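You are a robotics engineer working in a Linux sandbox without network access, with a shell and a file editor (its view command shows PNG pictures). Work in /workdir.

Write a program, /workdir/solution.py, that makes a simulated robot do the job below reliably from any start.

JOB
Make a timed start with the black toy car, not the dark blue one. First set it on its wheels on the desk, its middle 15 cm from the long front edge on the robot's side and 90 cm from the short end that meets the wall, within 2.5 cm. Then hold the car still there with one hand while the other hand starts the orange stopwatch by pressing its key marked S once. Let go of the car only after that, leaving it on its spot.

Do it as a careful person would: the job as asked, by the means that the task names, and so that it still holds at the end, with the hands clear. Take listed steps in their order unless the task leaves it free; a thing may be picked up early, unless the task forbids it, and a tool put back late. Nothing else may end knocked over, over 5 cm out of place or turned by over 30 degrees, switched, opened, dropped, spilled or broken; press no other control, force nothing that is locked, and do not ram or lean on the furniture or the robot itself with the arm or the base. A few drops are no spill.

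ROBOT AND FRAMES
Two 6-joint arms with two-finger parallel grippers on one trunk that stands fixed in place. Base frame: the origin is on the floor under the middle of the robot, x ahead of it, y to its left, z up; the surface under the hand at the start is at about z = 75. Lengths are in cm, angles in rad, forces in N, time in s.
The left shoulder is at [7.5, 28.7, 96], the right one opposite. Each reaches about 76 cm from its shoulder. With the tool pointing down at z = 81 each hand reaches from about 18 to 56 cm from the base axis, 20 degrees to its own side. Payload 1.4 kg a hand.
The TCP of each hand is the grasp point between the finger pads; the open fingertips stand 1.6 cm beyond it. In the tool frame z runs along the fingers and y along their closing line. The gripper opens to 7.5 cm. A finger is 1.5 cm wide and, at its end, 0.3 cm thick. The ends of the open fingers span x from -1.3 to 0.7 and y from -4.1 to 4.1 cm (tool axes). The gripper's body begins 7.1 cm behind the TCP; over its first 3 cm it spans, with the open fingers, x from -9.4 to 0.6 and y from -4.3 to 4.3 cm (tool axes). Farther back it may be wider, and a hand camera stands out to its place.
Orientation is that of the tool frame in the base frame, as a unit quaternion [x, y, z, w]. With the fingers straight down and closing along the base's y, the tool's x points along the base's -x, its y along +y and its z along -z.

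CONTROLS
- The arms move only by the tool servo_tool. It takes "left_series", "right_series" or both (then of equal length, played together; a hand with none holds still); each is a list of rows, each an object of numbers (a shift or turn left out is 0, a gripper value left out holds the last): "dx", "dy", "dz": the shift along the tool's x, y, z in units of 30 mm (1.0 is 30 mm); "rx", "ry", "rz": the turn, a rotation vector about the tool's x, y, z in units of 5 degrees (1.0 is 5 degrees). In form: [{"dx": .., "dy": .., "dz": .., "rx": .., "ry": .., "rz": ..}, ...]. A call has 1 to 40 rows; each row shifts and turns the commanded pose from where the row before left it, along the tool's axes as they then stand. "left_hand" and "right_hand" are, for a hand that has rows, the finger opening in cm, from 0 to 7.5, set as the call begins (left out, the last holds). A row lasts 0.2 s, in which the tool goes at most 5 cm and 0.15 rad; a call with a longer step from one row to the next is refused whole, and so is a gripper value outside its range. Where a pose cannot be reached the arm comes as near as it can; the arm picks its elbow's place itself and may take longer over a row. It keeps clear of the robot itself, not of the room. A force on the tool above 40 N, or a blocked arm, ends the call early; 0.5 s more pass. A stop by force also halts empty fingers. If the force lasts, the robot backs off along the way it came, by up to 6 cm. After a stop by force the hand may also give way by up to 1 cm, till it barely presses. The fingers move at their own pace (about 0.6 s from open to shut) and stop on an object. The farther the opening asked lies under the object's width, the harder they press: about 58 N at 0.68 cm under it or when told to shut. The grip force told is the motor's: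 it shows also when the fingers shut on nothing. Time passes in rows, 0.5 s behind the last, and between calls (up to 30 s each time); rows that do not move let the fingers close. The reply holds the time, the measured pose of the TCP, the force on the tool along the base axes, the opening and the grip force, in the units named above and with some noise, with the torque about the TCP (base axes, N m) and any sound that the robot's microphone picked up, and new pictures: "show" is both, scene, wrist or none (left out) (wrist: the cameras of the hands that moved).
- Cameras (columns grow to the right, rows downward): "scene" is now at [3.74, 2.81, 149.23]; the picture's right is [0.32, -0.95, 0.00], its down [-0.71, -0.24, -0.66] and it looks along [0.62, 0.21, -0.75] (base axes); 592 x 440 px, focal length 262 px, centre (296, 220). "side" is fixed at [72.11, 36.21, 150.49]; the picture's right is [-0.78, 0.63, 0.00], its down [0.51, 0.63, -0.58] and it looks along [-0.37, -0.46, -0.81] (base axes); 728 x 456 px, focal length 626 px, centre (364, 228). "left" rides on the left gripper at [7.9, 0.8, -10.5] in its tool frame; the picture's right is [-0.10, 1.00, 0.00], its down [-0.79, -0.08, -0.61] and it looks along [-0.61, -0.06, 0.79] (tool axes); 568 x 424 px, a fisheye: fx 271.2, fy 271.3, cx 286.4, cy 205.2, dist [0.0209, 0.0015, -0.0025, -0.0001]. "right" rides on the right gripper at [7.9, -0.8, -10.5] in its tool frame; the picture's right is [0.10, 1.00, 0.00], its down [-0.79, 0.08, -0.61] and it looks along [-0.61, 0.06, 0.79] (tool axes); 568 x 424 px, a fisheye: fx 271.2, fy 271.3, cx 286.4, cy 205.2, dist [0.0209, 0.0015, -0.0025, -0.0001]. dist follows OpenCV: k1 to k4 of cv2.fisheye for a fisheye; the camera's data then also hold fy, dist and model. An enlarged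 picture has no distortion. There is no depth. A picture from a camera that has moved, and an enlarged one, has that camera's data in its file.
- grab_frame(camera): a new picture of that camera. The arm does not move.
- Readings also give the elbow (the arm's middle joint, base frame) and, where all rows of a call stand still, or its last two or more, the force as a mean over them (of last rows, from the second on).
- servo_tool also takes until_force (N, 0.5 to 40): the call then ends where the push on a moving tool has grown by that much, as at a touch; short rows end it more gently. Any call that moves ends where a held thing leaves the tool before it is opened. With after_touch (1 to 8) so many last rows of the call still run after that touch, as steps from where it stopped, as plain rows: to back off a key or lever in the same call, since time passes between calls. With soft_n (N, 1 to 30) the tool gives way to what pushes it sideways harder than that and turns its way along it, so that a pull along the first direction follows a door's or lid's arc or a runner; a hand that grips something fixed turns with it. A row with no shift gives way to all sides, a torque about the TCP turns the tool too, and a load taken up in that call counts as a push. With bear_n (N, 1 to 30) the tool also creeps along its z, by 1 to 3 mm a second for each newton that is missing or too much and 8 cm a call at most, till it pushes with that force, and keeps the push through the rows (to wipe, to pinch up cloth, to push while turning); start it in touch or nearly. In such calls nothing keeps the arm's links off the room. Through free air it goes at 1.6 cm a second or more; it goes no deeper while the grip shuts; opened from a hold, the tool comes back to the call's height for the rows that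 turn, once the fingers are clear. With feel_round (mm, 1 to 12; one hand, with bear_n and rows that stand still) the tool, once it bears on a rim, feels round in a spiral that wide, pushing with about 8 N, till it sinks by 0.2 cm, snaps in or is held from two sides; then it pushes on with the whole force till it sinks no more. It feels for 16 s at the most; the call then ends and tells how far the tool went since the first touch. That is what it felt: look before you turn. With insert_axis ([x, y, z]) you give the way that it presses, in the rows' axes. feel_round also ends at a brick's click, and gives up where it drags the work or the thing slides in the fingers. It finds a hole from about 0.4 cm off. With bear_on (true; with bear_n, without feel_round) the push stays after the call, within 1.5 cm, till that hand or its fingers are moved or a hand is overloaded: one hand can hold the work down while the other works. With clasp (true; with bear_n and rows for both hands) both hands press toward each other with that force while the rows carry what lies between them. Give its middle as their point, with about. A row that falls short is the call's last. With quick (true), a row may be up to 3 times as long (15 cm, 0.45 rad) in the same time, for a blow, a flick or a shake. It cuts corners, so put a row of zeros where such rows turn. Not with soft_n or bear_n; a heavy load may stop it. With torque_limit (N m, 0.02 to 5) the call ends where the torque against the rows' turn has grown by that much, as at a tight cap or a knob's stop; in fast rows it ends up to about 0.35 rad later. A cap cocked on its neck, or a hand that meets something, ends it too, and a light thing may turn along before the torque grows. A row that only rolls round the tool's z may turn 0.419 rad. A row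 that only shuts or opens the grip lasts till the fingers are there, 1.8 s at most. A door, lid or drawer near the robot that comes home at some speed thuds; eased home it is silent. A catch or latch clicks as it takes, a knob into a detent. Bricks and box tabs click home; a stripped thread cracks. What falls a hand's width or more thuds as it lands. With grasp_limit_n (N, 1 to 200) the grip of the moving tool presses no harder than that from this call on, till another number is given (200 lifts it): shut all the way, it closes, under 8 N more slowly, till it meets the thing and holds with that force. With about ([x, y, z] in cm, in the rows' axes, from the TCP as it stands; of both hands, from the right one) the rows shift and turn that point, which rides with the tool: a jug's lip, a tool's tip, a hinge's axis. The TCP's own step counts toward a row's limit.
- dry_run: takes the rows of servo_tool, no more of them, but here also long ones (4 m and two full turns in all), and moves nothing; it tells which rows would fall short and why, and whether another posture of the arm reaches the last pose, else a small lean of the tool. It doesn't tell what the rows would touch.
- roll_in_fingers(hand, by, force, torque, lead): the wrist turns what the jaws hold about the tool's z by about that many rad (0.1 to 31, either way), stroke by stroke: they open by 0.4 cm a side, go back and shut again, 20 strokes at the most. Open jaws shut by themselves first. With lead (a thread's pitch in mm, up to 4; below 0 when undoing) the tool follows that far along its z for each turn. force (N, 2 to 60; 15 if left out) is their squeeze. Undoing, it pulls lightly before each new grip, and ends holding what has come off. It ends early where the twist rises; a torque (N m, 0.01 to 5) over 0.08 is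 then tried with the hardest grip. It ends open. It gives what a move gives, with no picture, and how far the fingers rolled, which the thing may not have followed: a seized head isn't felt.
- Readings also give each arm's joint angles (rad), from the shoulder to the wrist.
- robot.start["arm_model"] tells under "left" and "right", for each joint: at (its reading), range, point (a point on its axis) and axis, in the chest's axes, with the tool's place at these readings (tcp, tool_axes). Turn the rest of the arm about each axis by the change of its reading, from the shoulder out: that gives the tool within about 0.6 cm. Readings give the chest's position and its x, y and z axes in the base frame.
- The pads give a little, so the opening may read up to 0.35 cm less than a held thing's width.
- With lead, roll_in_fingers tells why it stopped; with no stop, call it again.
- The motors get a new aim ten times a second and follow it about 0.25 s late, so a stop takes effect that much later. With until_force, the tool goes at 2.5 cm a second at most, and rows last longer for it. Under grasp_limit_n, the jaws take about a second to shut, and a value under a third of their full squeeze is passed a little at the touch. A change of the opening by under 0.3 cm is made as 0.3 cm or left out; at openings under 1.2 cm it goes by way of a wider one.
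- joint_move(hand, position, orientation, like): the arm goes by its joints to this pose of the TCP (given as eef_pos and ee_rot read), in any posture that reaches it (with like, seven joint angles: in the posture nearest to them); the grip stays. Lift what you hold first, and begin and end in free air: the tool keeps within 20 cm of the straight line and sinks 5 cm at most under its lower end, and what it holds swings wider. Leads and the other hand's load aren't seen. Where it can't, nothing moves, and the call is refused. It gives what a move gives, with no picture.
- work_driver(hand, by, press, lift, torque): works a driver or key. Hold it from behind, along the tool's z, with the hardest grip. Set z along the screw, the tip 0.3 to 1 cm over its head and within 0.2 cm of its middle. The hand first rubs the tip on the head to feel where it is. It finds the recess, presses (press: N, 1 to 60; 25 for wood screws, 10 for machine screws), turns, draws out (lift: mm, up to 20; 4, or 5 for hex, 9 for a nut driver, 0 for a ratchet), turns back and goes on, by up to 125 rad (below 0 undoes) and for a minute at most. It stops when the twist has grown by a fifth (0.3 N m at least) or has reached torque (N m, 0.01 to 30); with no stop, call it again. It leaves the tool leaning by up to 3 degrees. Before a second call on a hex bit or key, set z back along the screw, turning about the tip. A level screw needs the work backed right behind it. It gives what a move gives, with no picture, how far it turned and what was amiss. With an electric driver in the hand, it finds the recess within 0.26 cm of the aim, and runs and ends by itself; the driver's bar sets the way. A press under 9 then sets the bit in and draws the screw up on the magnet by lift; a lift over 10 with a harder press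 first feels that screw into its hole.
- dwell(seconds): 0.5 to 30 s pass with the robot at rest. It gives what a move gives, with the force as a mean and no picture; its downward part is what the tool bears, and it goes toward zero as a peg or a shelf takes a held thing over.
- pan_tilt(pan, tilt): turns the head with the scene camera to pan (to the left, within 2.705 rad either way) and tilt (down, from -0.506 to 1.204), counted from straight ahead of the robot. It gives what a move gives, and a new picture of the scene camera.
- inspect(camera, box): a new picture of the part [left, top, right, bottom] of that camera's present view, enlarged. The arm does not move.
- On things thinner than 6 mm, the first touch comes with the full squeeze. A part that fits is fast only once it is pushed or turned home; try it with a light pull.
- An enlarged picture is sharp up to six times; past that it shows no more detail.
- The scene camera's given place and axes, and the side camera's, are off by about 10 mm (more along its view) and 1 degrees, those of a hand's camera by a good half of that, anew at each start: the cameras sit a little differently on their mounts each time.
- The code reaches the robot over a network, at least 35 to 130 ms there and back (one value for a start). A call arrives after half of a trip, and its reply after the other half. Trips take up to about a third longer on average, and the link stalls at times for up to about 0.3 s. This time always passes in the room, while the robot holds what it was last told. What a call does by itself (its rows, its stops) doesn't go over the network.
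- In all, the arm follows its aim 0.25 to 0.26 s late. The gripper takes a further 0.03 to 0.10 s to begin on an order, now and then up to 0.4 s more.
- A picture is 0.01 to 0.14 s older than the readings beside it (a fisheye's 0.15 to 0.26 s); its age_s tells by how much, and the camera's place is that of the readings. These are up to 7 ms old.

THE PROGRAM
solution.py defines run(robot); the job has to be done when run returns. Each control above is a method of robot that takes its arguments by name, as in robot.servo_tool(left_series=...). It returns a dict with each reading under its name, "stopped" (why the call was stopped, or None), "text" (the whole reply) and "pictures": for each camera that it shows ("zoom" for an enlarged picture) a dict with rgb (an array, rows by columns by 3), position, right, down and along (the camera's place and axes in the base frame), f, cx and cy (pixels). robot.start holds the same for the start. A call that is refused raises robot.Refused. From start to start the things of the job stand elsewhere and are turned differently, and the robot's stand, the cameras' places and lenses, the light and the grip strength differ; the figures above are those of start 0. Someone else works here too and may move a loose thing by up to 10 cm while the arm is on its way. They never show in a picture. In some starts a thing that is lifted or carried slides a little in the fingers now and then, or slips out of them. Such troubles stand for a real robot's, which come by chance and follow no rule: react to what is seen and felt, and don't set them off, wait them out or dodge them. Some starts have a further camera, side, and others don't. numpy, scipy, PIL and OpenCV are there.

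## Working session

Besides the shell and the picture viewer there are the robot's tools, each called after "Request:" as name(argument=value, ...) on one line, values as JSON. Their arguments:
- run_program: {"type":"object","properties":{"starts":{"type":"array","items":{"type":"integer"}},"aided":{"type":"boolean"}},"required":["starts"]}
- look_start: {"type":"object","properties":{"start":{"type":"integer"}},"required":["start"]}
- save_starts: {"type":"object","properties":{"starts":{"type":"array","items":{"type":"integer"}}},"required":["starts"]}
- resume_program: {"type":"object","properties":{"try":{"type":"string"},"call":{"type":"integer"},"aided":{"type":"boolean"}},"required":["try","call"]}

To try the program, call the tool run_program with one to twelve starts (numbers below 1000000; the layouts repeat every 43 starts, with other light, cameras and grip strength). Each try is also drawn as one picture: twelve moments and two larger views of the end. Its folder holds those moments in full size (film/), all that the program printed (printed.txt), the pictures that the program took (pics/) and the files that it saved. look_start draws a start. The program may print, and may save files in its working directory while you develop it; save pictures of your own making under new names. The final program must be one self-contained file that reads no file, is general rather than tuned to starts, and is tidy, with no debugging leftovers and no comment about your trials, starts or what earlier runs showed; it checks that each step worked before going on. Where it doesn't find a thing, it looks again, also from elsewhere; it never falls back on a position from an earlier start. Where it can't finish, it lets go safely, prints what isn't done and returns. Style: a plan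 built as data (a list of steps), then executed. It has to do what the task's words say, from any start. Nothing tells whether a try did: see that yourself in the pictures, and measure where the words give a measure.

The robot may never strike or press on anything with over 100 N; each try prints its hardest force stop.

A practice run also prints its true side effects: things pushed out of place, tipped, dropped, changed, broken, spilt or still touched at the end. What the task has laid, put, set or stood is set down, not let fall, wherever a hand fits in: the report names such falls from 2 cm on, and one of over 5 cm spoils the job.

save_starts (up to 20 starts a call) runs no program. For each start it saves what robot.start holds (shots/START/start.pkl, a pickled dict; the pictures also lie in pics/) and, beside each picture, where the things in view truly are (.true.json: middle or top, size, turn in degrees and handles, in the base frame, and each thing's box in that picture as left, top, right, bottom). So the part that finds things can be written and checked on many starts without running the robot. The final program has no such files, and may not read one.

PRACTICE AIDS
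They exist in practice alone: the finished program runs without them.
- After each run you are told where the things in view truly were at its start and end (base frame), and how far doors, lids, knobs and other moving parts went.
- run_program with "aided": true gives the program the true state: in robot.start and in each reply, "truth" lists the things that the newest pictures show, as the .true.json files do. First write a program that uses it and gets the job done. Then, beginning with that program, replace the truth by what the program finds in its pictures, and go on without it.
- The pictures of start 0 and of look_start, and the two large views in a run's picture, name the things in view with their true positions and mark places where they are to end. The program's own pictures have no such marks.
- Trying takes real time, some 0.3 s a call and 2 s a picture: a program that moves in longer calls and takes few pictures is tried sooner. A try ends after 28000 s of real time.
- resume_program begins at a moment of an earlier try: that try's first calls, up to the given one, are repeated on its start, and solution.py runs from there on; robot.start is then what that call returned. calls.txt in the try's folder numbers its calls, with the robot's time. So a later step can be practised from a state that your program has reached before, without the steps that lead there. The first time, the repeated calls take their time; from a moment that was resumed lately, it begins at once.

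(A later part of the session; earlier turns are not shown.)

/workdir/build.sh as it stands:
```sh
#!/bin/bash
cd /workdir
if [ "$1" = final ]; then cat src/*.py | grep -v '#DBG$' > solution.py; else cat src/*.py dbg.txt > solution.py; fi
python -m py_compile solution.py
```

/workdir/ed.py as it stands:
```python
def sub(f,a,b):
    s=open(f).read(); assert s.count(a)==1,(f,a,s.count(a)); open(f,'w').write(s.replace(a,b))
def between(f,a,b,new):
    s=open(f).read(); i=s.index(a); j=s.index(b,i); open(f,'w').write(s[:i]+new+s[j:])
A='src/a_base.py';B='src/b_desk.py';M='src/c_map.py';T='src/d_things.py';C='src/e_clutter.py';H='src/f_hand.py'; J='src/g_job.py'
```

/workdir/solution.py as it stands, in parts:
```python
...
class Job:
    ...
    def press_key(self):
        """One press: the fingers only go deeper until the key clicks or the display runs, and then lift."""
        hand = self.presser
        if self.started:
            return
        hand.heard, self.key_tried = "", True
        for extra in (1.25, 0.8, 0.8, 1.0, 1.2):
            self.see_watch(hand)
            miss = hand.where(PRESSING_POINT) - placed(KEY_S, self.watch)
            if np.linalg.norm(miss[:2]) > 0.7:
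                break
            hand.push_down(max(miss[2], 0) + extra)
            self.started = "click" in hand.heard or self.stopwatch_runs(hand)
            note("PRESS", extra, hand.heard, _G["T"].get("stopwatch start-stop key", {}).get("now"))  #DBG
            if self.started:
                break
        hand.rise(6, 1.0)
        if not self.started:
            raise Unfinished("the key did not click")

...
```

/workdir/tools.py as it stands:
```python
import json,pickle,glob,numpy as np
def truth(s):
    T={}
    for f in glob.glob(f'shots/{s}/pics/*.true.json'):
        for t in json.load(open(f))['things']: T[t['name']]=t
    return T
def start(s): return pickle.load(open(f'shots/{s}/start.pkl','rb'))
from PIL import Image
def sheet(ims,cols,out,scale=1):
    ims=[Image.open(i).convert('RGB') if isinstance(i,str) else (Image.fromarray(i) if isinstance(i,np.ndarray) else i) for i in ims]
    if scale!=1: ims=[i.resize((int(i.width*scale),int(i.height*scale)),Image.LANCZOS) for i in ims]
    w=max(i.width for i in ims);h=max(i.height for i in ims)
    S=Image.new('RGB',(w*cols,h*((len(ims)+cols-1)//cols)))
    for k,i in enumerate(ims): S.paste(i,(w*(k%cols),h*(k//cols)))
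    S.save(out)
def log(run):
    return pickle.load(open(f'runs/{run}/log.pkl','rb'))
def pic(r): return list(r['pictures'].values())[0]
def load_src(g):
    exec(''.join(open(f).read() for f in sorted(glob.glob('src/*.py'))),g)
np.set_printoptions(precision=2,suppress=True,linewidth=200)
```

```bash
cd /workdir && grep -nE "^==|fit [012]\.|FAILED" runs/020_start583/out.txt | sed 's/  */ /g' | cut -c1-90; echo; grep -nE "^==|fit [012]\." runs/020_start231/out.txt | sed 's/  */ /g' | cut -c1-70 | sed -n 5,14p; python - <<'E'
from tools import *
L=log('020_start583')
G=[pic(r)['rgb'] for c,r in L if c=='grab_frame']
T=[pic(r)['rgb'] for c,r in L if c=='inspect']
sheet([G[0],G[2],T[3]],3,'v/c.png',0.6)
E
```

```text
1:== clear_hands 0.0
2:== survey_desk 6.6
4:== find_things 14.0
7:== sight_fingertips 14.0
10:== draw_car_near 45.1
14: look r fit 2.3/9 pinch [ 69.12 -23.03 78.99] cmd [ 0.08 -0.12 -0.7 ] [-0. 0.4 0.2] F [
17: look r fit 1.4/9 pinch [ 68.93 -26.38 76.54] cmd [-2.01 -0.58 -2.44] [ 0.1 5.7 -0.5] F
20: look r fit 1.2/9 pinch [ 68.04 -29.59 76.53] cmd [-2. -0.58 -2.51] [ 0.2 5.8 -0.6] F [
23: look r fit 1.7/9 pinch [ 65.77 -30.52 76.66] cmd [-1.99 -0.67 -2.58] [ 0.1 5.8 -1.2] F
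26: look r fit 2.0/9 pinch [ 63.73 -31.28 76.5 ] cmd [-2.05 -0.6 -2.46] [ 0.3 6. -1.6] F [
29: look r fit 2.6/0 pinch [ 60.47 -31.8 76.44] cmd [-2.18 -0.62 -2.43] [ 0.1 6. -1.9] F [
32: look r fit 2.8/0 pinch [ 59.66 -31.96 76.44] cmd [-2.33 -0.54 -2.54] [ 0. 6.1 -1.9] F 
37:== grasp_car 114.8
54:== carry_car 141.1
58:FAILED the right arm stopped in row 6 (right hand): the held thing left the tool; the c
59:== clear_hands 145.8
60:== survey_desk 155.3
62:== find_things 163.6
65:== sight_fingertips 163.6
66:== draw_car_near 175.9
67:== grasp_car 175.9
84:== carry_car 198.8
95:== set_car_down 213.2
102:== aim_at_key 227.7
113:== check_car_held_on_spot 247.2
117:== press_key 247.2
122:== clear_hands 254.1
123:== check_car_on_spot 271.9
125:== check_stopwatch 271.9

10:== draw_car_near 46.3
17: look r fit 2.8/0 pinch [ 70.06 -17.16 79.8 ] cmd [-0.19 -0.05 -1.2
20: look r fit 1.8/9 pinch [ 68.18 -20.54 76.29] cmd [-1.88 -0.73 -2.3
23: look r fit 2.0/9 pinch [ 68.72 -24.41 76.35] cmd [-1.59 -0.4 -2.44
26: look r fit 2.8/0 pinch [ 66.29 -25.06 76.34] cmd [-2.08 -0.53 -2.2
29: look r fit 2.9/0 pinch [ 64.25 -26.68 76.33] cmd [-2.22 -0.57 -2.4
37:== grasp_car 110.7
54:== carry_car 138.9
67:== set_car_down 156.5
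82:== aim_at_key 192.2
```

View /workdir/v/c.png

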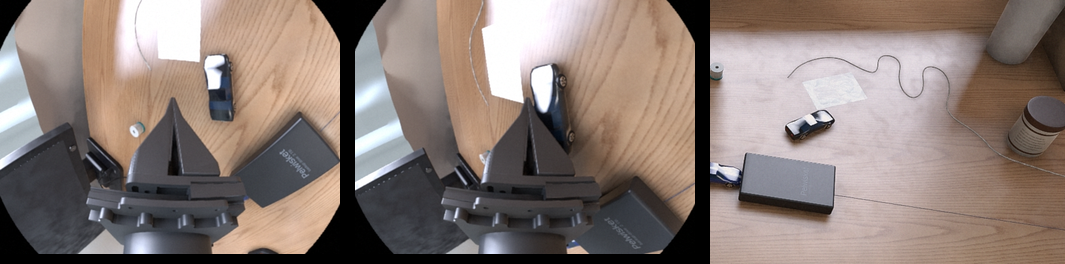

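```bash
cd /workdir && python - <<'E'
from ed import *
sub(J,"(1.25, 0.8, 0.8, 1.0, 1.2)","(1.5, 0.8, 0.8, 1.0, 1.0)")
E
./build.sh final && grep -cE "note\(|dbg|_G\b|DBG|truth|pickle|open\(" solution.py; awk 'length>120' solution.py | wc -l; tail -42 solution.py
```

```text
0
0
            raise Unfinished("the display is not seen to run")


# ---------------------------------------------------------------- the plan

Step = namedtuple("Step", "name aim act retry_from")
PLAN = [
    Step("clear", "clear the view of the desk", Job.clear_hands, "clear"),
    Step("survey", "measure the desk", Job.survey_desk, "survey"),
    Step("find", "find the black car and the stopwatch", Job.find_things, "clear"),
    Step("sight", "sight the fingertips", Job.sight_fingertips, "clear"),
    Step("draw", "bring the car within grasp", Job.draw_car_near, "clear"),
    Step("grasp", "grasp the car", Job.grasp_car, "clear"),
    Step("carry", "carry the car to its spot", Job.carry_car, "clear"),
    Step("set", "set the car on its wheels and hold it", Job.set_car_down, "clear"),
    Step("aim", "aim the other hand at the key S", Job.aim_at_key, "aim"),
    Step("hold", "hold the car still on its spot", Job.check_car_held_on_spot, "clear"),
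    Step("press", "start the stopwatch", Job.press_key, "aim"),
    Step("let go", "let go of the car and clear the hands", Job.clear_hands, "let go"),
    Step("car", "see that the car is on its spot", Job.check_car_on_spot, "clear"),
    Step("watch", "see that the stopwatch runs", Job.check_stopwatch, "watch"),
]
TRIES_PER_STEP = 7


def run(robot):
    job, setbacks, index = Job(robot), Counter(), 0
    while index < len(PLAN):
        step = PLAN[index]
        try:
            step.act(job)
            index += 1
        except (Unfinished, ValueError, cv2.error) as trouble:
            print(f"Could not {step.aim}: {trouble}.")
            setbacks[index] += 1
            if setbacks[index] == TRIES_PER_STEP:
                with contextlib.suppress(Unfinished):
                    job.clear_hands()
                print("Not done:", "; ".join(left.aim for left in PLAN[index:]))
                return
            index = [other.name for other in PLAN].index(step.retry_from)
    print("The car stands on its spot and the stopwatch runs.")
```

Request:
run_program(starts=[32,33,34,35,36,37,38,39,40,41,42])

```text
start 32: the program ran to its end; ended at 224 s after 120 calls; force stops 0; side effects: none; picture: runs/021_start32/film.png
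truly, at the start (base frame, cm): black toy car middle [66.7, -24.2, 76.2], turned -62.0 degrees; oak desk middle [62.9, -13.5, 37.5], turned 0.0 degrees; stopwatch start-stop key middle [41.2, 8.2, 76.8], slid to -0.0 (shut 0.0, open 0.2); stopwatch reset key middle [38.8, 8.2, 76.8], slid to -0.0 (shut 0.0, open 0.2); stopwatch middle [40.0, 10.0, 75.8], turned 0.0 degrees; microphone mute key middle [56.8, 10.5, 92.5], slid to -0.0 (shut 0.0, open 0.2); microphone head middle [56.8, 10.5, 87.0], turned to -0.0 degrees (shut 0.0, open 35.0); desk microphone middle [56.8, 10.5, 80.0], turned 0.0 degrees; blue toy car middle [58.1, -3.7, 76.2], turned -101.0 degrees; blue car front left wheel middle [58.6, -6.2, 75.6], turned to 2.1 degrees (shut 0.0, open 360.0); top right desk drawer middle [47.3, 10.5, 61.4], slid to 0.0 (shut 0.0, open 40.0); soft measuring tape middle [35.5, -49.2, 75.7], its own corners [[32.2, -48.9, 75.1], [35.4, -78.0, 75.0], [36.9, -78.2, 75.0], [32.2, -48.9, 76.7]], 57% lying open; portable drive middle [56.2, -13.7, 76.1], turned 79.0 degrees; kit leaflet middle [58.6, 26.0, 75.1], its own corners [[53.0, 18.9, 75.0], [63.5, 18.3, 75.1], [64.2, 33.1, 75.0], [53.7, 33.7, 75.0]], 100% lying open; white bottle cap middle [67.5, 5.0, 76.0], turned 0.0 degrees; microphone cord middle [71.8, 14.5, 78.1]
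truly, at the end (base frame, cm): black toy car middle [39.5, -11.9, 76.2], turned -31.0 degrees; oak desk middle [62.9, -13.5, 37.5], turned 0.0 degrees; stopwatch start-stop key middle [41.2, 8.2, 76.8], slid to -0.0 (shut 0.0, open 0.2); soft measuring tape middle [35.5, -49.2, 75.7], its own corners [[32.2, -48.9, 75.1], [35.4, -78.0, 75.0], [36.9, -78.2, 75.0], [32.2, -48.9, 76.7]], 57% lying open; pen middle [32.5, -69.0, 75.5], turned 82.0 degrees; thread middle [47.6, -59.8, 74.8]
truly, parts that move: stopwatch start-stop key slides from 0 (shut) to 2 (open) mm: -0 at the start, -0 to 1.5 on the way, -0 at the end; stopwatch reset key slides from 0 (shut) to 2 (open) mm: -0 at the start, -0 to -0 on the way, -0 at the end; microphone mute key slides from 0 (shut) to 2 (open) mm: -0 at the start, -0 to -0 on the way, -0 at the end; microphone head turns from 0 (shut) to 35 (open) degrees: -0 at the start, -0 to -0 on the way, -0 at the end; blue car front left wheel turns from 0 (shut) to 360 (open) degrees: 2.1 at the start, 2.1 to 2.1 on the way, 2.1 at the end; top right desk drawer slides from 0 (shut) to 400 (open) mm: 0 at the start, 0 to 0 on the way, 0 at the end; blue car rear right wheel turns from 0 (shut) to 360 (open) degrees: 2.1 at the start, 2.1 to 2.1 on the way, 2.1 at the end; black car front right wheel turns from 0 (shut) to 360 (open) degrees: 0 at the start, -67.9 to 55.5 on the way, -66 at the end
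The car stands on its spot and the stopwatch runs.

start 33: the program ran to its end; ended at 245 s after 120 calls; force stops 0; side effects: none; picture: runs/021_start33/film.png
truly, at the start (base frame, cm): black toy car middle [68.8, -3.7, 76.2], turned -62.0 degrees; oak desk middle [62.9, -8.5, 37.5], turned 0.0 degrees; stopwatch start-stop key middle [41.2, 13.2, 76.8], slid to -0.0 (shut 0.0, open 0.2); stopwatch reset key middle [38.8, 13.2, 76.8], slid to -0.0 (shut 0.0, open 0.2); stopwatch middle [40.0, 15.0, 75.8], turned 0.0 degrees; microphone mute key middle [56.8, 15.5, 92.5], slid to -0.0 (shut 0.0, open 0.2); microphone head middle [56.8, 15.5, 87.0], turned to -0.0 degrees (shut 0.0, open 35.0); desk microphone middle [56.8, 15.5, 80.0], turned 0.0 degrees; portable drive middle [56.2, -8.7, 76.1], turned 79.0 degrees; kit leaflet middle [58.6, 31.0, 75.1], its own corners [[53.0, 23.9, 75.0], [63.5, 23.3, 75.1], [64.2, 38.1, 75.0], [53.7, 38.7, 75.0]], 100% lying open; blue car front left wheel middle [58.6, -1.2, 75.6], turned to 2.1 degrees (shut 0.0, open 360.0); blue toy car middle [58.1, 1.3, 76.2], turned -101.0 degrees; top right desk drawer middle [47.3, 15.5, 61.4], slid to 0.0 (shut 0.0, open 40.0); soft measuring tape middle [35.5, -44.2, 75.7], its own corners [[32.2, -43.9, 75.1], [35.4, -73.0, 75.0], [36.9, -73.2, 75.0], [32.2, -43.9, 76.7]], 57% lying open; white bottle cap middle [67.5, 10.0, 76.0], turned 0.0 degrees; microphone cord middle [71.8, 19.5, 78.1]
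truly, at the end (base frame, cm): black toy car middle [39.5, -6.9, 76.2], turned -30.0 degrees; oak desk middle [62.9, -8.5, 37.5], turned 0.0 degrees; stopwatch start-stop key middle [41.2, 13.2, 76.8], slid to -0.0 (shut 0.0, open 0.2); soft measuring tape middle [35.5, -44.2, 75.7], its own corners [[32.2, -43.9, 75.1], [35.4, -73.0, 75.0], [36.9, -73.2, 75.0], [32.2, -43.9, 76.7]], 57% lying open; pen middle [32.5, -64.0, 75.5], turned 82.0 degrees; thread middle [47.6, -54.8, 74.8]; stopwatch middle [40.0, 15.0, 75.8], turned 0.0 degrees; stopwatch reset key middle [38.8, 13.2, 76.8], slid to -0.0 (shut 0.0, open 0.2)
truly, parts that move: stopwatch start-stop key slides from 0 (shut) to 2 (open) mm: -0 at the start, -0 to 1.5 on the way, -0 at the end; stopwatch reset key slides from 0 (shut) to 2 (open) mm: -0 at the start, -0 to -0 on the way, -0 at the end; microphone mute key slides from 0 (shut) to 2 (open) mm: -0 at the start, -0 to -0 on the way, -0 at the end; microphone head turns from 0 (shut) to 35 (open) degrees: -0 at the start, -0 to -0 on the way, -0 at the end; blue car front left wheel turns from 0 (shut) to 360 (open) degrees: 2.1 at the start, 2.1 to 2.1 on the way, 2.1 at the end; top right desk drawer slides from 0 (shut) to 400 (open) mm: 0 at the start, 0 to 0 on the way, 0 at the end; blue car rear right wheel turns from 0 (shut) to 360 (open) degrees: 2.1 at the start, 2.1 to 2.1 on the way, 2.1 at the end; monitor screen turns from 0 (shut) to 15 (open) degrees: -0 at the start, -0 to -0 on the way, -0 at the end
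The car stands on its spot and the stopwatch runs.

start 34: the program ran to its end; ended at 243 s after 122 calls; force stops 0; side effects: none; picture: runs/021_start34/film.png
truly, at the start (base frame, cm): black toy car middle [69.9, -9.0, 76.2], turned -62.0 degrees; oak desk middle [62.9, -13.5, 37.5], turned 0.0 degrees; stopwatch start-stop key middle [41.2, 8.2, 76.8], slid to -0.0 (shut 0.0, open 0.2); stopwatch reset key middle [38.8, 8.2, 76.8], slid to -0.0 (shut 0.0, open 0.2); stopwatch middle [40.0, 10.0, 75.8], turned 0.0 degrees; microphone mute key middle [56.8, 10.5, 92.5], slid to -0.0 (shut 0.0, open 0.2); microphone head middle [56.8, 10.5, 87.0], turned to -0.0 degrees (shut 0.0, open 35.0); desk microphone middle [56.8, 10.5, 80.0], turned 0.0 degrees; kit leaflet middle [58.6, 26.0, 75.1], its own corners [[53.0, 18.9, 75.0], [63.5, 18.3, 75.1], [64.2, 33.1, 75.0], [53.7, 33.7, 75.0]], 100% lying open; portable drive middle [56.2, -13.7, 76.1], turned 79.0 degrees; blue toy car middle [58.1, -3.7, 76.2], turned -101.0 degrees; top right desk drawer middle [47.3, 10.5, 61.4], slid to 0.0 (shut 0.0, open 40.0); white bottle cap middle [67.5, 5.0, 76.0], turned 0.0 degrees; microphone cord middle [71.8, 14.5, 78.1]; paper scrap middle [73.7, 10.0, 75.1], its own corners [[70.2, 9.1, 75.1], [75.8, 7.1, 75.1], [77.2, 10.8, 75.1], [71.6, 12.9, 75.0]], 100% lying open; soft measuring tape middle [35.5, -49.2, 75.7], its own corners [[32.2, -48.9, 75.1], [35.4, -78.0, 75.0], [36.9, -78.2, 75.0], [32.2, -48.9, 76.7]], 57% lying open
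truly, at the end (base frame, cm): black toy car middle [39.5, -11.4, 76.2], turned -30.0 degrees; oak desk middle [62.9, -13.5, 37.5], turned 0.0 degrees; stopwatch start-stop key middle [41.2, 8.2, 76.8], slid to -0.0 (shut 0.0, open 0.2); soft measuring tape middle [35.5, -49.2, 75.7], its own corners [[32.2, -48.9, 75.1], [35.4, -78.0, 75.0], [36.9, -78.2, 75.0], [32.2, -48.9, 76.7]], 57% lying open; pen middle [32.5, -69.0, 75.5], turned 82.0 degrees; thread middle [47.6, -59.8, 74.8]
truly, parts that move: stopwatch start-stop key slides from 0 (shut) to 2 (open) mm: -0 at the start, -0 to 1.5 on the way, -0 at the end; stopwatch reset key slides from 0 (shut) to 2 (open) mm: -0 at the start, -0 to -0 on the way, -0 at the end; microphone mute key slides from 0 (shut) to 2 (open) mm: -0 at the start, -0 to -0 on the way, -0 at the end; microphone head turns from 0 (shut) to 35 (open) degrees: -0 at the start, -0 to -0 on the way, -0 at the end; top right desk drawer slides from 0 (shut) to 400 (open) mm: 0 at the start, 0 to 0 on the way, 0 at the end; blue car rear right wheel turns from 0 (shut) to 360 (open) degrees: 2.1 at the start, 2.1 to 2.1 on the way, 2.1 at the end; blue car front right wheel turns from 0 (shut) to 360 (open) degrees: 2.1 at the start, 2.1 to 2.1 on the way, 2.1 at the end; monitor screen turns from 0 (shut) to 15 (open) degrees: -0 at the start, -0 to -0 on the way, -0 at the end
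The car stands on its spot and the stopwatch runs.

start 35: the program ran to its end; ended at 217 s after 114 calls; force stops 0; side effects: none; picture: runs/021_start35/film.png
truly, at the start (base frame, cm): black toy car middle [72.5, -9.2, 76.2], turned -62.0 degrees; oak desk middle [62.9, -8.5, 37.5], turned 0.0 degrees; stopwatch start-stop key middle [41.2, 13.2, 76.8], slid to -0.0 (shut 0.0, open 0.2); stopwatch reset key middle [38.8, 13.2, 76.8], slid to -0.0 (shut 0.0, open 0.2); stopwatch middle [40.0, 15.0, 75.8], turned 0.0 degrees; microphone mute key middle [56.8, 15.5, 92.5], slid to -0.0 (shut 0.0, open 0.2); portable drive middle [56.2, -8.7, 76.1], turned 79.0 degrees; microphone head middle [56.8, 15.5, 87.0], turned to -0.0 degrees (shut 0.0, open 35.0); desk microphone middle [56.8, 15.5, 80.0], turned 0.0 degrees; blue toy car middle [58.1, 1.3, 76.2], turned -101.0 degrees; soft measuring tape middle [35.5, -44.2, 75.7], its own corners [[32.2, -43.9, 75.1], [35.4, -73.0, 75.0], [36.9, -73.2, 75.0], [32.2, -43.9, 76.7]], 57% lying open; top right desk drawer middle [47.3, 15.5, 61.4], slid to 0.0 (shut 0.0, open 40.0); kit leaflet middle [58.6, 31.0, 75.1], its own corners [[53.0, 23.9, 75.0], [63.5, 23.3, 75.1], [64.2, 38.1, 75.0], [53.7, 38.7, 75.0]], 100% lying open; white bottle cap middle [67.5, 10.0, 76.0], turned 0.0 degrees; clear wrapper middle [74.9, -18.4, 75.0], its own corners [[73.2, -23.3, 75.0], [79.0, -21.7, 75.0], [76.7, -13.5, 75.0], [70.9, -15.2, 75.0]], 100% lying open; clay tub lid middle [64.3, -45.0, 81.4], turned 0.0 degrees
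truly, at the end (base frame, cm): black toy car middle [40.5, -6.8, 76.2], turned -31.0 degrees; oak desk middle [62.9, -8.5, 37.5], turned 0.0 degrees; stopwatch start-stop key middle [41.2, 13.2, 76.8], slid to -0.0 (shut 0.0, open 0.2); soft measuring tape middle [35.5, -44.2, 75.7], its own corners [[32.2, -43.9, 75.1], [35.4, -73.0, 75.0], [36.9, -73.2, 75.0], [32.2, -43.9, 76.7]], 57% lying open; pen middle [32.5, -64.0, 75.5], turned 82.0 degrees; thread middle [47.6, -54.8, 74.8]; stopwatch middle [40.0, 15.0, 75.8], turned 0.0 degrees; stopwatch reset key middle [38.8, 13.2, 76.8], slid to -0.0 (shut 0.0, open 0.2)
truly, parts that move: stopwatch start-stop key slides from 0 (shut) to 2 (open) mm: -0 at the start, -0 to 1.5 on the way, -0 at the end; stopwatch reset key slides from 0 (shut) to 2 (open) mm: -0 at the start, -0 to -0 on the way, -0 at the end; microphone mute key slides from 0 (shut) to 2 (open) mm: -0 at the start, -0 to -0 on the way, -0 at the end; microphone head turns from 0 (shut) to 35 (open) degrees: -0 at the start, -0 to -0 on the way, -0 at the end; top right desk drawer slides from 0 (shut) to 400 (open) mm: 0 at the start, 0 to 0 on the way, 0 at the end; phone home key slides from 0 (shut) to 2 (open) mm: -0 at the start, -0 to -0 on the way, -0 at the end; monitor screen turns from 0 (shut) to 15 (open) degrees: -0 at the start, -0 to -0 on the way, -0 at the end; black car front right wheel turns from 0 (shut) to 360 (open) degrees: 0 at the start, 0 to 956.9 on the way, 956.9 at the end
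The car stands on its spot and the stopwatch runs.

start 36: the program ran to its end; ended at 214 s after 112 calls; force stops 0; side effects: none; picture: runs/021_start36/film.png
truly, at the start (base frame, cm): black toy car middle [61.3, -30.1, 76.2], turned -62.0 degrees; oak desk middle [62.9, -13.5, 37.5], turned 0.0 degrees; stopwatch start-stop key middle [41.2, 8.2, 76.8], slid to -0.0 (shut 0.0, open 0.2); stopwatch reset key middle [38.8, 8.2, 76.8], slid to -0.0 (shut 0.0, open 0.2); stopwatch middle [40.0, 10.0, 75.8], turned 0.0 degrees; microphone mute key middle [56.8, 10.5, 92.5], slid to -0.0 (shut 0.0, open 0.2); microphone head middle [56.8, 10.5, 87.0], turned to -0.0 degrees (shut 0.0, open 35.0); soft measuring tape middle [35.5, -49.2, 75.7], its own corners [[32.2, -48.9, 75.1], [35.4, -78.0, 75.0], [36.9, -78.2, 75.0], [32.2, -48.9, 76.7]], 57% lying open; portable drive middle [56.2, -13.7, 76.1], turned 79.0 degrees; desk microphone middle [56.8, 10.5, 80.0], turned 0.0 degrees; black car rear left wheel middle [61.1, -27.6, 75.6], turned to 0.0 degrees (shut 0.0, open 360.0); blue toy car middle [58.1, -3.7, 76.2], turned -101.0 degrees; black car front left wheel middle [63.3, -31.7, 75.6], turned to 0.0 degrees (shut 0.0, open 360.0); blue car front left wheel middle [58.6, -6.2, 75.6], turned to 2.1 degrees (shut 0.0, open 360.0); blue car rear left wheel middle [59.5, -1.7, 75.6], turned to 2.1 degrees (shut 0.0, open 360.0); top right desk drawer middle [47.3, 10.5, 61.4], slid to 0.0 (shut 0.0, open 40.0)
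truly, at the end (base frame, cm): black toy car middle [40.3, -10.9, 76.2], turned -89.0 degrees; oak desk middle [62.9, -13.5, 37.5], turned 0.0 degrees; stopwatch start-stop key middle [41.2, 8.2, 76.8], slid to -0.0 (shut 0.0, open 0.2); soft measuring tape middle [35.5, -49.2, 75.7], its own corners [[32.2, -48.9, 75.1], [35.4, -78.0, 75.0], [36.9, -78.2, 75.0], [32.2, -48.9, 76.7]], 57% lying open; pen middle [32.5, -69.0, 75.5], turned 82.0 degrees; thread middle [47.6, -59.8, 74.8]
truly, parts that move: stopwatch start-stop key slides from 0 (shut) to 2 (open) mm: -0 at the start, -0 to 1.5 on the way, -0 at the end; stopwatch reset key slides from 0 (shut) to 2 (open) mm: -0 at the start, -0 to -0 on the way, -0 at the end; microphone mute key slides from 0 (shut) to 2 (open) mm: -0 at the start, -0 to -0 on the way, -0 at the end; microphone head turns from 0 (shut) to 35 (open) degrees: -0 at the start, -0 to -0 on the way, -0 at the end; black car rear left wheel turns from 0 (shut) to 360 (open) degrees: 0 at the start, -233.9 to 0.4 on the way, -233.9 at the end; black car front left wheel turns from 0 (shut) to 360 (open) degrees: 0 at the start, -7.3 to 143.3 on the way, 64.7 at the end; blue car front left wheel turns from 0 (shut) to 360 (open) degrees: 2.1 at the start, 2.1 to 2.1 on the way, 2.1 at the end; blue car rear left wheel turns from 0 (shut) to 360 (open) degrees: 2.1 at the start, 2.1 to 2.1 on the way, 2.1 at the end
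Could not carry the car to its spot: the right arm stopped in row 5 (right hand): the held thing left the tool; the commanded pose is now the measured one.
The car stands on its spot and the stopwatch runs.

start 37: the program ran to its end; ended at 210 s after 110 calls; force stops 0; side effects: none; picture: runs/021_start37/film.png
truly, at the start (base frame, cm): black toy car middle [62.0, -27.7, 76.2], turned -62.0 degrees; oak desk middle [62.9, -13.5, 37.5], turned 0.0 degrees; stopwatch start-stop key middle [41.2, 8.2, 76.8], slid to -0.0 (shut 0.0, open 0.2); stopwatch reset key middle [38.8, 8.2, 76.8], slid to -0.0 (shut 0.0, open 0.2); stopwatch middle [40.0, 10.0, 75.8], turned 0.0 degrees; soft measuring tape middle [35.5, -49.2, 75.7], its own corners [[32.2, -48.9, 75.1], [35.4, -78.0, 75.0], [36.9, -78.2, 75.0], [32.2, -48.9, 76.7]], 57% lying open; microphone mute key middle [56.8, 10.5, 92.5], slid to -0.0 (shut 0.0, open 0.2); microphone head middle [56.8, 10.5, 87.0], turned to -0.0 degrees (shut 0.0, open 35.0); pen middle [32.5, -69.0, 75.5], turned 82.0 degrees; thread middle [47.6, -59.8, 74.8]; desk microphone middle [56.8, 10.5, 80.0], turned 0.0 degrees; blue toy car middle [58.1, -3.7, 76.2], turned -101.0 degrees; top right desk drawer middle [47.3, 10.5, 61.4], slid to 0.0 (shut 0.0, open 40.0); portable drive middle [56.2, -13.7, 76.1], turned 79.0 degrees; kit leaflet middle [58.6, 26.0, 75.1], its own corners [[53.0, 18.9, 75.0], [63.5, 18.3, 75.1], [64.2, 33.1, 75.0], [53.7, 33.7, 75.0]], 100% lying open
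truly, at the end (base frame, cm): black toy car middle [39.5, -11.7, 76.2], turned -41.0 degrees; oak desk middle [62.9, -13.5, 37.5], turned 0.0 degrees; stopwatch start-stop key middle [41.2, 8.2, 76.8], slid to -0.0 (shut 0.0, open 0.2); soft measuring tape middle [35.5, -49.2, 75.7], its own corners [[32.2, -48.9, 75.1], [35.4, -78.0, 75.0], [36.9, -78.2, 75.0], [32.2, -48.9, 76.7]], 57% lying open; pen middle [32.5, -69.0, 75.5], turned 82.0 degrees; thread middle [47.6, -59.8, 74.8]
truly, parts that move: stopwatch start-stop key slides from 0 (shut) to 2 (open) mm: -0 at the start, -0 to 1.5 on the way, -0 at the end; stopwatch reset key slides from 0 (shut) to 2 (open) mm: -0 at the start, -0 to -0 on the way, -0 at the end; microphone mute key slides from 0 (shut) to 2 (open) mm: -0 at the start, -0 to -0 on the way, -0 at the end; microphone head turns from 0 (shut) to 35 (open) degrees: -0 at the start, -0 to -0 on the way, -0 at the end; top right desk drawer slides from 0 (shut) to 400 (open) mm: 0 at the start, 0 to 0 on the way, 0 at the end; top left desk drawer slides from 0 (shut) to 400 (open) mm: 0 at the start, 0 to 0 on the way, 0 at the end; monitor power key slides from 0 (shut) to 2 (open) mm: -0 at the start, -0 to -0 on the way, -0 at the end; black car front right wheel turns from 0 (shut) to 360 (open) degrees: 0 at the start, 0 to 122.8 on the way, 122.8 at the end
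The car stands on its spot and the stopwatch runs.

start 38: the program ran to its end; ended at 153 s after 80 calls; force stops 0; side effects: none; picture: runs/021_start38/film.png
truly, at the start (base frame, cm): black toy car middle [61.9, -27.5, 76.2], turned -62.0 degrees; oak desk middle [62.9, -13.5, 37.5], turned 0.0 degrees; stopwatch start-stop key middle [41.2, 8.2, 76.8], slid to -0.0 (shut 0.0, open 0.2); stopwatch reset key middle [38.8, 8.2, 76.8], slid to -0.0 (shut 0.0, open 0.2); stopwatch middle [40.0, 10.0, 75.8], turned 0.0 degrees; microphone mute key middle [56.8, 10.5, 92.5], slid to -0.0 (shut 0.0, open 0.2); microphone head middle [56.8, 10.5, 87.0], turned to -0.0 degrees (shut 0.0, open 35.0); portable drive middle [56.2, -13.7, 76.1], turned 79.0 degrees; desk microphone middle [56.8, 10.5, 80.0], turned 0.0 degrees; blue toy car middle [58.1, -3.7, 76.2], turned -101.0 degrees; soft measuring tape middle [35.5, -49.2, 75.7], its own corners [[32.2, -48.9, 75.1], [35.4, -78.0, 75.0], [36.9, -78.2, 75.0], [32.2, -48.9, 76.7]], 57% lying open; top right desk drawer middle [47.3, 10.5, 61.4], slid to 0.0 (shut 0.0, open 40.0); kit leaflet middle [58.6, 26.0, 75.1], its own corners [[53.0, 18.9, 75.0], [63.5, 18.3, 75.1], [64.2, 33.1, 75.0], [53.7, 33.7, 75.0]], 100% lying open; white bottle cap middle [67.5, 5.0, 76.0], turned 0.0 degrees; microphone cord middle [71.8, 14.5, 78.1]; clay tub lid middle [64.3, -50.0, 81.4], turned 0.0 degrees
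truly, at the end (base frame, cm): black toy car middle [40.7, -11.2, 76.2], turned -40.0 degrees; oak desk middle [62.9, -13.5, 37.5], turned 0.0 degrees; stopwatch start-stop key middle [41.2, 8.2, 76.8], slid to -0.0 (shut 0.0, open 0.2); soft measuring tape middle [35.5, -49.2, 75.7], its own corners [[32.2, -48.9, 75.1], [35.4, -78.0, 75.0], [36.9, -78.2, 75.0], [32.2, -48.9, 76.7]], 57% lying open; pen middle [32.5, -69.0, 75.5], turned 82.0 degrees; thread middle [47.6, -59.8, 74.8]
truly, parts that move: stopwatch start-stop key slides from 0 (shut) to 2 (open) mm: -0 at the start, -0 to 1.5 on the way, -0 at the end; stopwatch reset key slides from 0 (shut) to 2 (open) mm: -0 at the start, -0 to -0 on the way, -0 at the end; microphone mute key slides from 0 (shut) to 2 (open) mm: -0 at the start, -0 to -0 on the way, -0 at the end; microphone head turns from 0 (shut) to 35 (open) degrees: -0 at the start, -0 to -0 on the way, -0 at the end; top right desk drawer slides from 0 (shut) to 400 (open) mm: 0 at the start, 0 to 0 on the way, 0 at the end; top left desk drawer slides from 0 (shut) to 400 (open) mm: 0 at the start, 0 to 0 on the way, 0 at the end; monitor power key slides from 0 (shut) to 2 (open) mm: -0 at the start, -0 to -0 on the way, -0 at the end; black car front right wheel turns from 0 (shut) to 360 (open) degrees: 0 at the start, 0 to 51.3 on the way, 51.3 at the end
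The car stands on its spot and the stopwatch runs.

start 39: the program ran to its end; ended at 216 s after 111 calls; force stops 0; side effects: none; picture: runs/021_start39/film.png
truly, at the start (base frame, cm): black toy car middle [76.2, -13.6, 76.2], turned -62.0 degrees; oak desk middle [62.9, -13.5, 37.5], turned 0.0 degrees; stopwatch start-stop key middle [41.2, 8.2, 76.8], slid to -0.0 (shut 0.0, open 0.2); stopwatch reset key middle [38.8, 8.2, 76.8], slid to -0.0 (shut 0.0, open 0.2); stopwatch middle [40.0, 10.0, 75.8], turned 0.0 degrees; microphone mute key middle [56.8, 10.5, 92.5], slid to -0.0 (shut 0.0, open 0.2); microphone head middle [56.8, 10.5, 87.0], turned to -0.0 degrees (shut 0.0, open 35.0); portable drive middle [56.2, -13.7, 76.1], turned 79.0 degrees; desk microphone middle [56.8, 10.5, 80.0], turned 0.0 degrees; soft measuring tape middle [35.5, -49.2, 75.7], its own corners [[32.2, -48.9, 75.1], [35.4, -78.0, 75.0], [36.9, -78.2, 75.0], [32.2, -48.9, 76.7]], 57% lying open; blue toy car middle [58.1, -3.7, 76.2], turned -101.0 degrees; kit leaflet middle [58.6, 26.0, 75.1], its own corners [[53.0, 18.9, 75.0], [63.5, 18.3, 75.1], [64.2, 33.1, 75.0], [53.7, 33.7, 75.0]], 100% lying open; top right desk drawer middle [47.3, 10.5, 61.4], slid to 0.0 (shut 0.0, open 40.0); white bottle cap middle [67.5, 5.0, 76.0], turned 0.0 degrees; clay tub lid middle [64.3, -50.0, 81.4], turned 0.0 degrees
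truly, at the end (base frame, cm): black toy car middle [40.5, -11.6, 76.2], turned -40.0 degrees; oak desk middle [62.9, -13.5, 37.5], turned 0.0 degrees; stopwatch start-stop key middle [41.2, 8.2, 76.8], slid to -0.0 (shut 0.0, open 0.2); soft measuring tape middle [35.5, -49.2, 75.7], its own corners [[32.2, -48.9, 75.1], [35.4, -78.0, 75.0], [36.9, -78.2, 75.0], [32.2, -48.9, 76.7]], 57% lying open; pen middle [32.5, -69.0, 75.5], turned 82.0 degrees; thread middle [47.6, -59.8, 74.8]
truly, parts that move: stopwatch start-stop key slides from 0 (shut) to 2 (open) mm: -0 at the start, -0 to 1.5 on the way, -0 at the end; stopwatch reset key slides from 0 (shut) to 2 (open) mm: -0 at the start, -0 to -0 on the way, -0 at the end; microphone mute key slides from 0 (shut) to 2 (open) mm: -0 at the start, -0 to -0 on the way, -0 at the end; microphone head turns from 0 (shut) to 35 (open) degrees: -0 at the start, -0 to -0 on the way, -0 at the end; top right desk drawer slides from 0 (shut) to 400 (open) mm: 0 at the start, 0 to 0 on the way, 0 at the end; blue car rear right wheel turns from 0 (shut) to 360 (open) degrees: 2.1 at the start, 2.1 to 2.1 on the way, 2.1 at the end; top left desk drawer slides from 0 (shut) to 400 (open) mm: 0 at the start, 0 to 0 on the way, 0 at the end; monitor power key slides from 0 (shut) to 2 (open) mm: -0 at the start, -0 to -0 on the way, -0 at the end
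The car stands on its spot and the stopwatch runs.

start 40: the program ran to its end; ended at 216 s after 115 calls; force stops 0; side effects: none; picture: runs/021_start40/film.png
truly, at the start (base frame, cm): black toy car middle [65.6, -11.8, 76.2], turned -62.0 degrees; oak desk middle [62.9, -8.5, 37.5], turned 0.0 degrees; stopwatch start-stop key middle [41.2, 13.2, 76.8], slid to -0.0 (shut 0.0, open 0.2); stopwatch reset key middle [38.8, 13.2, 76.8], slid to -0.0 (shut 0.0, open 0.2); stopwatch middle [40.0, 15.0, 75.8], turned 0.0 degrees; microphone mute key middle [56.8, 15.5, 92.5], slid to -0.0 (shut 0.0, open 0.2); microphone head middle [56.8, 15.5, 87.0], turned to -0.0 degrees (shut 0.0, open 35.0); portable drive middle [56.2, -8.7, 76.1], turned 79.0 degrees; soft measuring tape middle [35.5, -44.2, 75.7], its own corners [[32.2, -43.9, 75.1], [35.4, -73.0, 75.0], [36.9, -73.2, 75.0], [32.2, -43.9, 76.7]], 57% lying open; blue car front left wheel middle [58.6, -1.2, 75.6], turned to 2.1 degrees (shut 0.0, open 360.0); desk microphone middle [56.8, 15.5, 80.0], turned 0.0 degrees; blue toy car middle [58.1, 1.3, 76.2], turned -101.0 degrees; black car rear left wheel middle [65.4, -9.3, 75.6], turned to 0.0 degrees (shut 0.0, open 360.0); black car front left wheel middle [67.6, -13.4, 75.6], turned to 0.0 degrees (shut 0.0, open 360.0); blue car rear left wheel middle [59.5, 3.3, 75.6], turned to 2.1 degrees (shut 0.0, open 360.0); clay tub lid middle [64.3, -45.0, 81.4], turned 0.0 degrees
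truly, at the end (base frame, cm): black toy car middle [39.5, -6.2, 76.2], turned -20.0 degrees; oak desk middle [62.9, -8.5, 37.5], turned 0.0 degrees; stopwatch start-stop key middle [41.2, 13.2, 76.8], slid to -0.0 (shut 0.0, open 0.2); soft measuring tape middle [35.5, -44.2, 75.7], its own corners [[32.2, -43.9, 75.1], [35.4, -73.0, 75.0], [36.9, -73.2, 75.0], [32.2, -43.9, 76.7]], 57% lying open; pen middle [32.5, -64.0, 75.5], turned 82.0 degrees; thread middle [47.7, -54.8, 74.8]; stopwatch middle [40.0, 15.0, 75.8], turned 0.0 degrees; stopwatch reset key middle [38.8, 13.2, 76.8], slid to -0.0 (shut 0.0, open 0.2)
truly, parts that move: stopwatch start-stop key slides from 0 (shut) to 2 (open) mm: -0 at the start, -0 to 1.5 on the way, -0 at the end; stopwatch reset key slides from 0 (shut) to 2 (open) mm: -0 at the start, -0 to -0 on the way, -0 at the end; microphone mute key slides from 0 (shut) to 2 (open) mm: -0 at the start, -0 to -0 on the way, -0 at the end; microphone head turns from 0 (shut) to 35 (open) degrees: -0 at the start, -0 to -0 on the way, -0 at the end; blue car front left wheel turns from 0 (shut) to 360 (open) degrees: 2.1 at the start, 1.5 to 2.2 on the way, 2.2 at the end; black car rear left wheel turns from 0 (shut) to 360 (open) degrees: 0 at the start, -72.1 to 498.9 on the way, -60.7 at the end; black car front left wheel turns from 0 (shut) to 360 (open) degrees: 0 at the start, -63.4 to 498.9 on the way, -54.2 at the end; blue car rear left wheel turns from 0 (shut) to 360 (open) degrees: 2.1 at the start, 1.5 to 2.2 on the way, 2.2 at the end
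The car stands on its spot and the stopwatch runs.

start 41: the program ran to its end; ended at 223 s after 102 calls; force stops 0; side effects: none; picture: runs/021_start41/film.png
truly, at the start (base frame, cm): black toy car middle [67.7, -13.3, 76.2], turned -62.0 degrees; oak desk middle [62.9, -8.5, 37.5], turned 0.0 degrees; stopwatch start-stop key middle [41.2, 13.2, 76.8], slid to -0.0 (shut 0.0, open 0.2); stopwatch reset key middle [38.8, 13.2, 76.8], slid to -0.0 (shut 0.0, open 0.2); stopwatch middle [40.0, 15.0, 75.8], turned 0.0 degrees; microphone mute key middle [56.8, 15.5, 92.5], slid to -0.0 (shut 0.0, open 0.2); microphone head middle [56.8, 15.5, 87.0], turned to -0.0 degrees (shut 0.0, open 35.0); desk microphone middle [56.8, 15.5, 80.0], turned 0.0 degrees; portable drive middle [56.2, -8.7, 76.1], turned 79.0 degrees; blue toy car middle [58.1, 1.3, 76.2], turned -101.0 degrees; soft measuring tape middle [35.5, -44.2, 75.7], its own corners [[32.2, -43.9, 75.1], [35.4, -73.0, 75.0], [36.9, -73.2, 75.0], [32.2, -43.9, 76.7]], 57% lying open; top right desk drawer middle [47.3, 15.5, 61.4], slid to 0.0 (shut 0.0, open 40.0); kit leaflet middle [58.6, 31.0, 75.1], its own corners [[53.0, 23.9, 75.0], [63.5, 23.3, 75.1], [64.2, 38.1, 75.0], [53.7, 38.7, 75.0]], 100% lying open; white bottle cap middle [67.5, 10.0, 76.0], turned 0.0 degrees
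truly, at the end (base frame, cm): black toy car middle [41.0, -6.6, 76.2], turned -30.0 degrees; oak desk middle [62.9, -8.5, 37.5], turned 0.0 degrees; stopwatch start-stop key middle [41.2, 13.2, 76.8], slid to -0.0 (shut 0.0, open 0.2); soft measuring tape middle [35.5, -44.2, 75.7], its own corners [[32.2, -43.9, 75.1], [35.4, -73.0, 75.0], [36.9, -73.2, 75.0], [32.2, -43.9, 76.7]], 57% lying open; pen middle [32.5, -64.0, 75.5], turned 82.0 degrees; thread middle [47.6, -54.8, 74.8]; stopwatch middle [40.0, 15.0, 75.8], turned 0.0 degrees
truly, parts that move: stopwatch start-stop key slides from 0 (shut) to 2 (open) mm: -0 at the start, -0 to 1.5 on the way, -0 at the end; stopwatch reset key slides from 0 (shut) to 2 (open) mm: -0 at the start, -0 to -0 on the way, -0 at the end; microphone mute key slides from 0 (shut) to 2 (open) mm: -0 at the start, -0 to -0 on the way, -0 at the end; microphone head turns from 0 (shut) to 35 (open) degrees: -0 at the start, -0 to -0 on the way, -0 at the end; top right desk drawer slides from 0 (shut) to 400 (open) mm: 0 at the start, 0 to 0 on the way, 0 at the end; blue car rear right wheel turns from 0 (shut) to 360 (open) degrees: 2.1 at the start, 2.1 to 2.1 on the way, 2.1 at the end; black car front right wheel turns from 0 (shut) to 360 (open) degrees: 0 at the start, 0 to 487.4 on the way, 400.3 at the end; black car rear right wheel turns from 0 (shut) to 360 (open) degrees: 0 at the start, 0 to 476.8 on the way, 367 at the end
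The car stands on its spot and the stopwatch runs.

start 42: the program ran to its end; ended at 208 s after 111 calls; force stops 0; side effects: none; picture: runs/021_start42/film.png
truly, at the start (base frame, cm): black toy car middle [69.2, -14.2, 76.2], turned -62.0 degrees; oak desk middle [62.9, -13.5, 37.5], turned 0.0 degrees; stopwatch start-stop key middle [41.2, 8.2, 76.8], slid to -0.0 (shut 0.0, open 0.2); stopwatch reset key middle [38.8, 8.2, 76.8], slid to -0.0 (shut 0.0, open 0.2); stopwatch middle [40.0, 10.0, 75.8], turned 0.0 degrees; microphone mute key middle [56.8, 10.5, 92.5], slid to -0.0 (shut 0.0, open 0.2); microphone head middle [56.8, 10.5, 87.0], turned to -0.0 degrees (shut 0.0, open 35.0); desk microphone middle [56.8, 10.5, 80.0], turned 0.0 degrees; portable drive middle [56.2, -13.7, 76.1], turned 79.0 degrees; blue toy car middle [58.1, -3.7, 76.2], turned -101.0 degrees; kit leaflet middle [58.6, 26.0, 75.1], its own corners [[53.0, 18.9, 75.0], [63.5, 18.3, 75.1], [64.2, 33.1, 75.0], [53.7, 33.7, 75.0]], 100% lying open; top right desk drawer middle [47.3, 10.5, 61.4], slid to 0.0 (shut 0.0, open 40.0); white bottle cap middle [67.5, 5.0, 76.0], turned 0.0 degrees; soft measuring tape middle [35.5, -49.2, 75.7], its own corners [[32.2, -48.9, 75.1], [35.4, -78.0, 75.0], [36.9, -78.2, 75.0], [32.2, -48.9, 76.7]], 57% lying open; microphone cord middle [71.8, 14.5, 78.1]
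truly, at the end (base frame, cm): black toy car middle [40.3, -11.3, 76.2], turned -29.0 degrees; oak desk middle [62.9, -13.5, 37.5], turned 0.0 degrees; stopwatch start-stop key middle [41.2, 8.2, 76.8], slid to -0.0 (shut 0.0, open 0.2); soft measuring tape middle [35.5, -49.2, 75.7], its own corners [[32.2, -48.9, 75.1], [35.4, -78.0, 75.0], [36.9, -78.2, 75.0], [32.2, -48.9, 76.7]], 57% lying open; pen middle [32.5, -69.0, 75.5], turned 82.0 degrees; thread middle [47.6, -59.8, 74.8]
truly, parts that move: stopwatch start-stop key slides from 0 (shut) to 2 (open) mm: -0 at the start, -0 to 1.5 on the way, -0 at the end; stopwatch reset key slides from 0 (shut) to 2 (open) mm: -0 at the start, -0 to -0 on the way, -0 at the end; microphone mute key slides from 0 (shut) to 2 (open) mm: -0 at the start, -0 to -0 on the way, -0 at the end; microphone head turns from 0 (shut) to 35 (open) degrees: -0 at the start, -0 to -0 on the way, -0 at the end; top right desk drawer slides from 0 (shut) to 400 (open) mm: 0 at the start, 0 to 0 on the way, 0 at the end; blue car rear right wheel turns from 0 (shut) to 360 (open) degrees: 2.1 at the start, 2.1 to 2.1 on the way, 2.1 at the end; blue car front right wheel turns from 0 (shut) to 360 (open) degrees: 2.1 at the start, 2.1 to 2.1 on the way, 2.1 at the end; monitor power key slides from 0 (shut) to 2 (open) mm: -0 at the start, -0 to -0 on the way, -0 at the end
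The car stands on its spot and the stopwatch runs.
```

View /workdir/runs/021_start36/film.png

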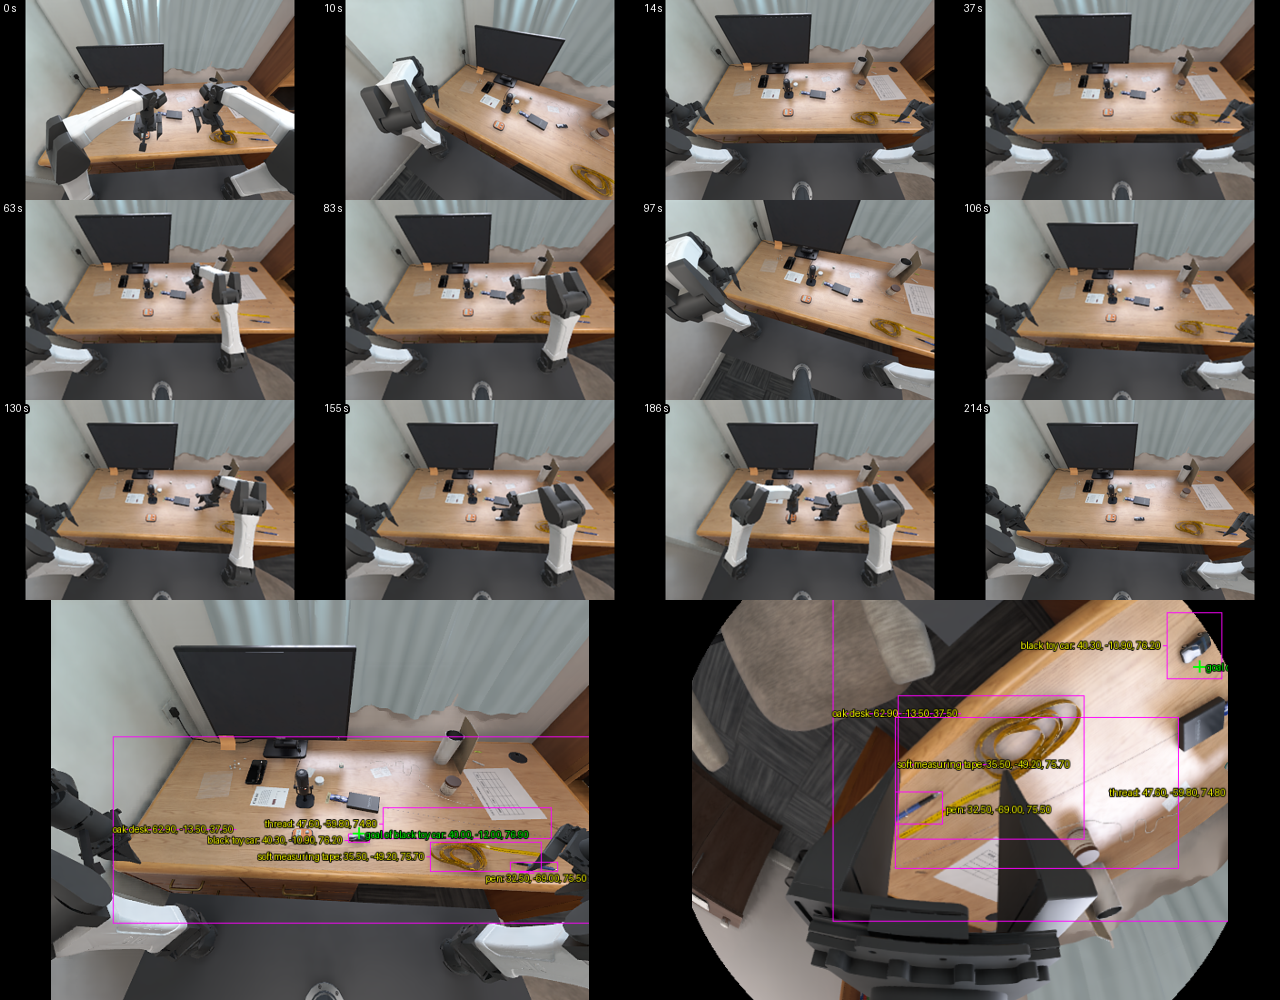

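```bash
cd /workdir && cmp solution.py runs/021_start36/solution.py && echo same; grep -nE "#" solution.py | grep -v -- "-----" | cut -c1-150
```

```text
same
17:MERIT = itemgetter(1)  # of a (result, merit) pair
154:FRONT_RIM = 3.4  # of the front edge, the head sees a rim this far below the top
155:ROUNDING = 1.3  # the other edges curve away, so they seem to lie this much farther in
273:    PATCH = 18  # half a patch, in cells
399:BLUE_PAINT = 0.17  # fit_car rates the dark blue car above this
401:KEY_S = np.array([1.2, -1.8, 1.9])  # right of the key marked 0, below the display
705:    STRETCH, BEND, ROLL = 51.1, 1.76, 2.04  # the limits of what _posture tells
714:        self.camera = view.at((view.place - tcp) @ axes, axes.T @ view.axes)  # in the tool frame
914:CAR_LIKENESS, WATCH_LIKENESS = 0.6, 0.75  # the least that a fit has to reach
915:PERHAPS_THE_CAR, SURELY_THE_CAR = 1.2, 1.5  # ratings of a candidate
916:ROOF_EDGES = both_sides([(-0.35, 1.0, 1.93)])  # in the car's own axes
917:HOOK = np.array([-0.5, 0.55, 0.3])  # the tool point that goes to the roof's edge
918:PINCH = np.array([0.0, 0.0, 1.3])  # the tool point that goes to the car's middle
919:PRESSING_POINT = np.array([0.45, 0.0, 1.6])  # the tool point that goes to the key
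921:TIP_CLEARANCE = 0.58  # of the fingertips over the desk, in an upright grasp
923:SEATING_DRIFT = 0.5  # the soft wrist yields outward as it presses down
924:HOOK_PUSH = 2.5  # how far the command lies beyond the roof; the stretched arm yields about 1 cm a newton
927:# How the car sits in the hand: the pinch's height over the wheels, the car's yaw from the hand's, the hand's tilt.
939:        self.car = self.watch = None  # x, y, yaw
942:        self.spare_wanted = 3.0  # of the arm's reach, in a grasp
```

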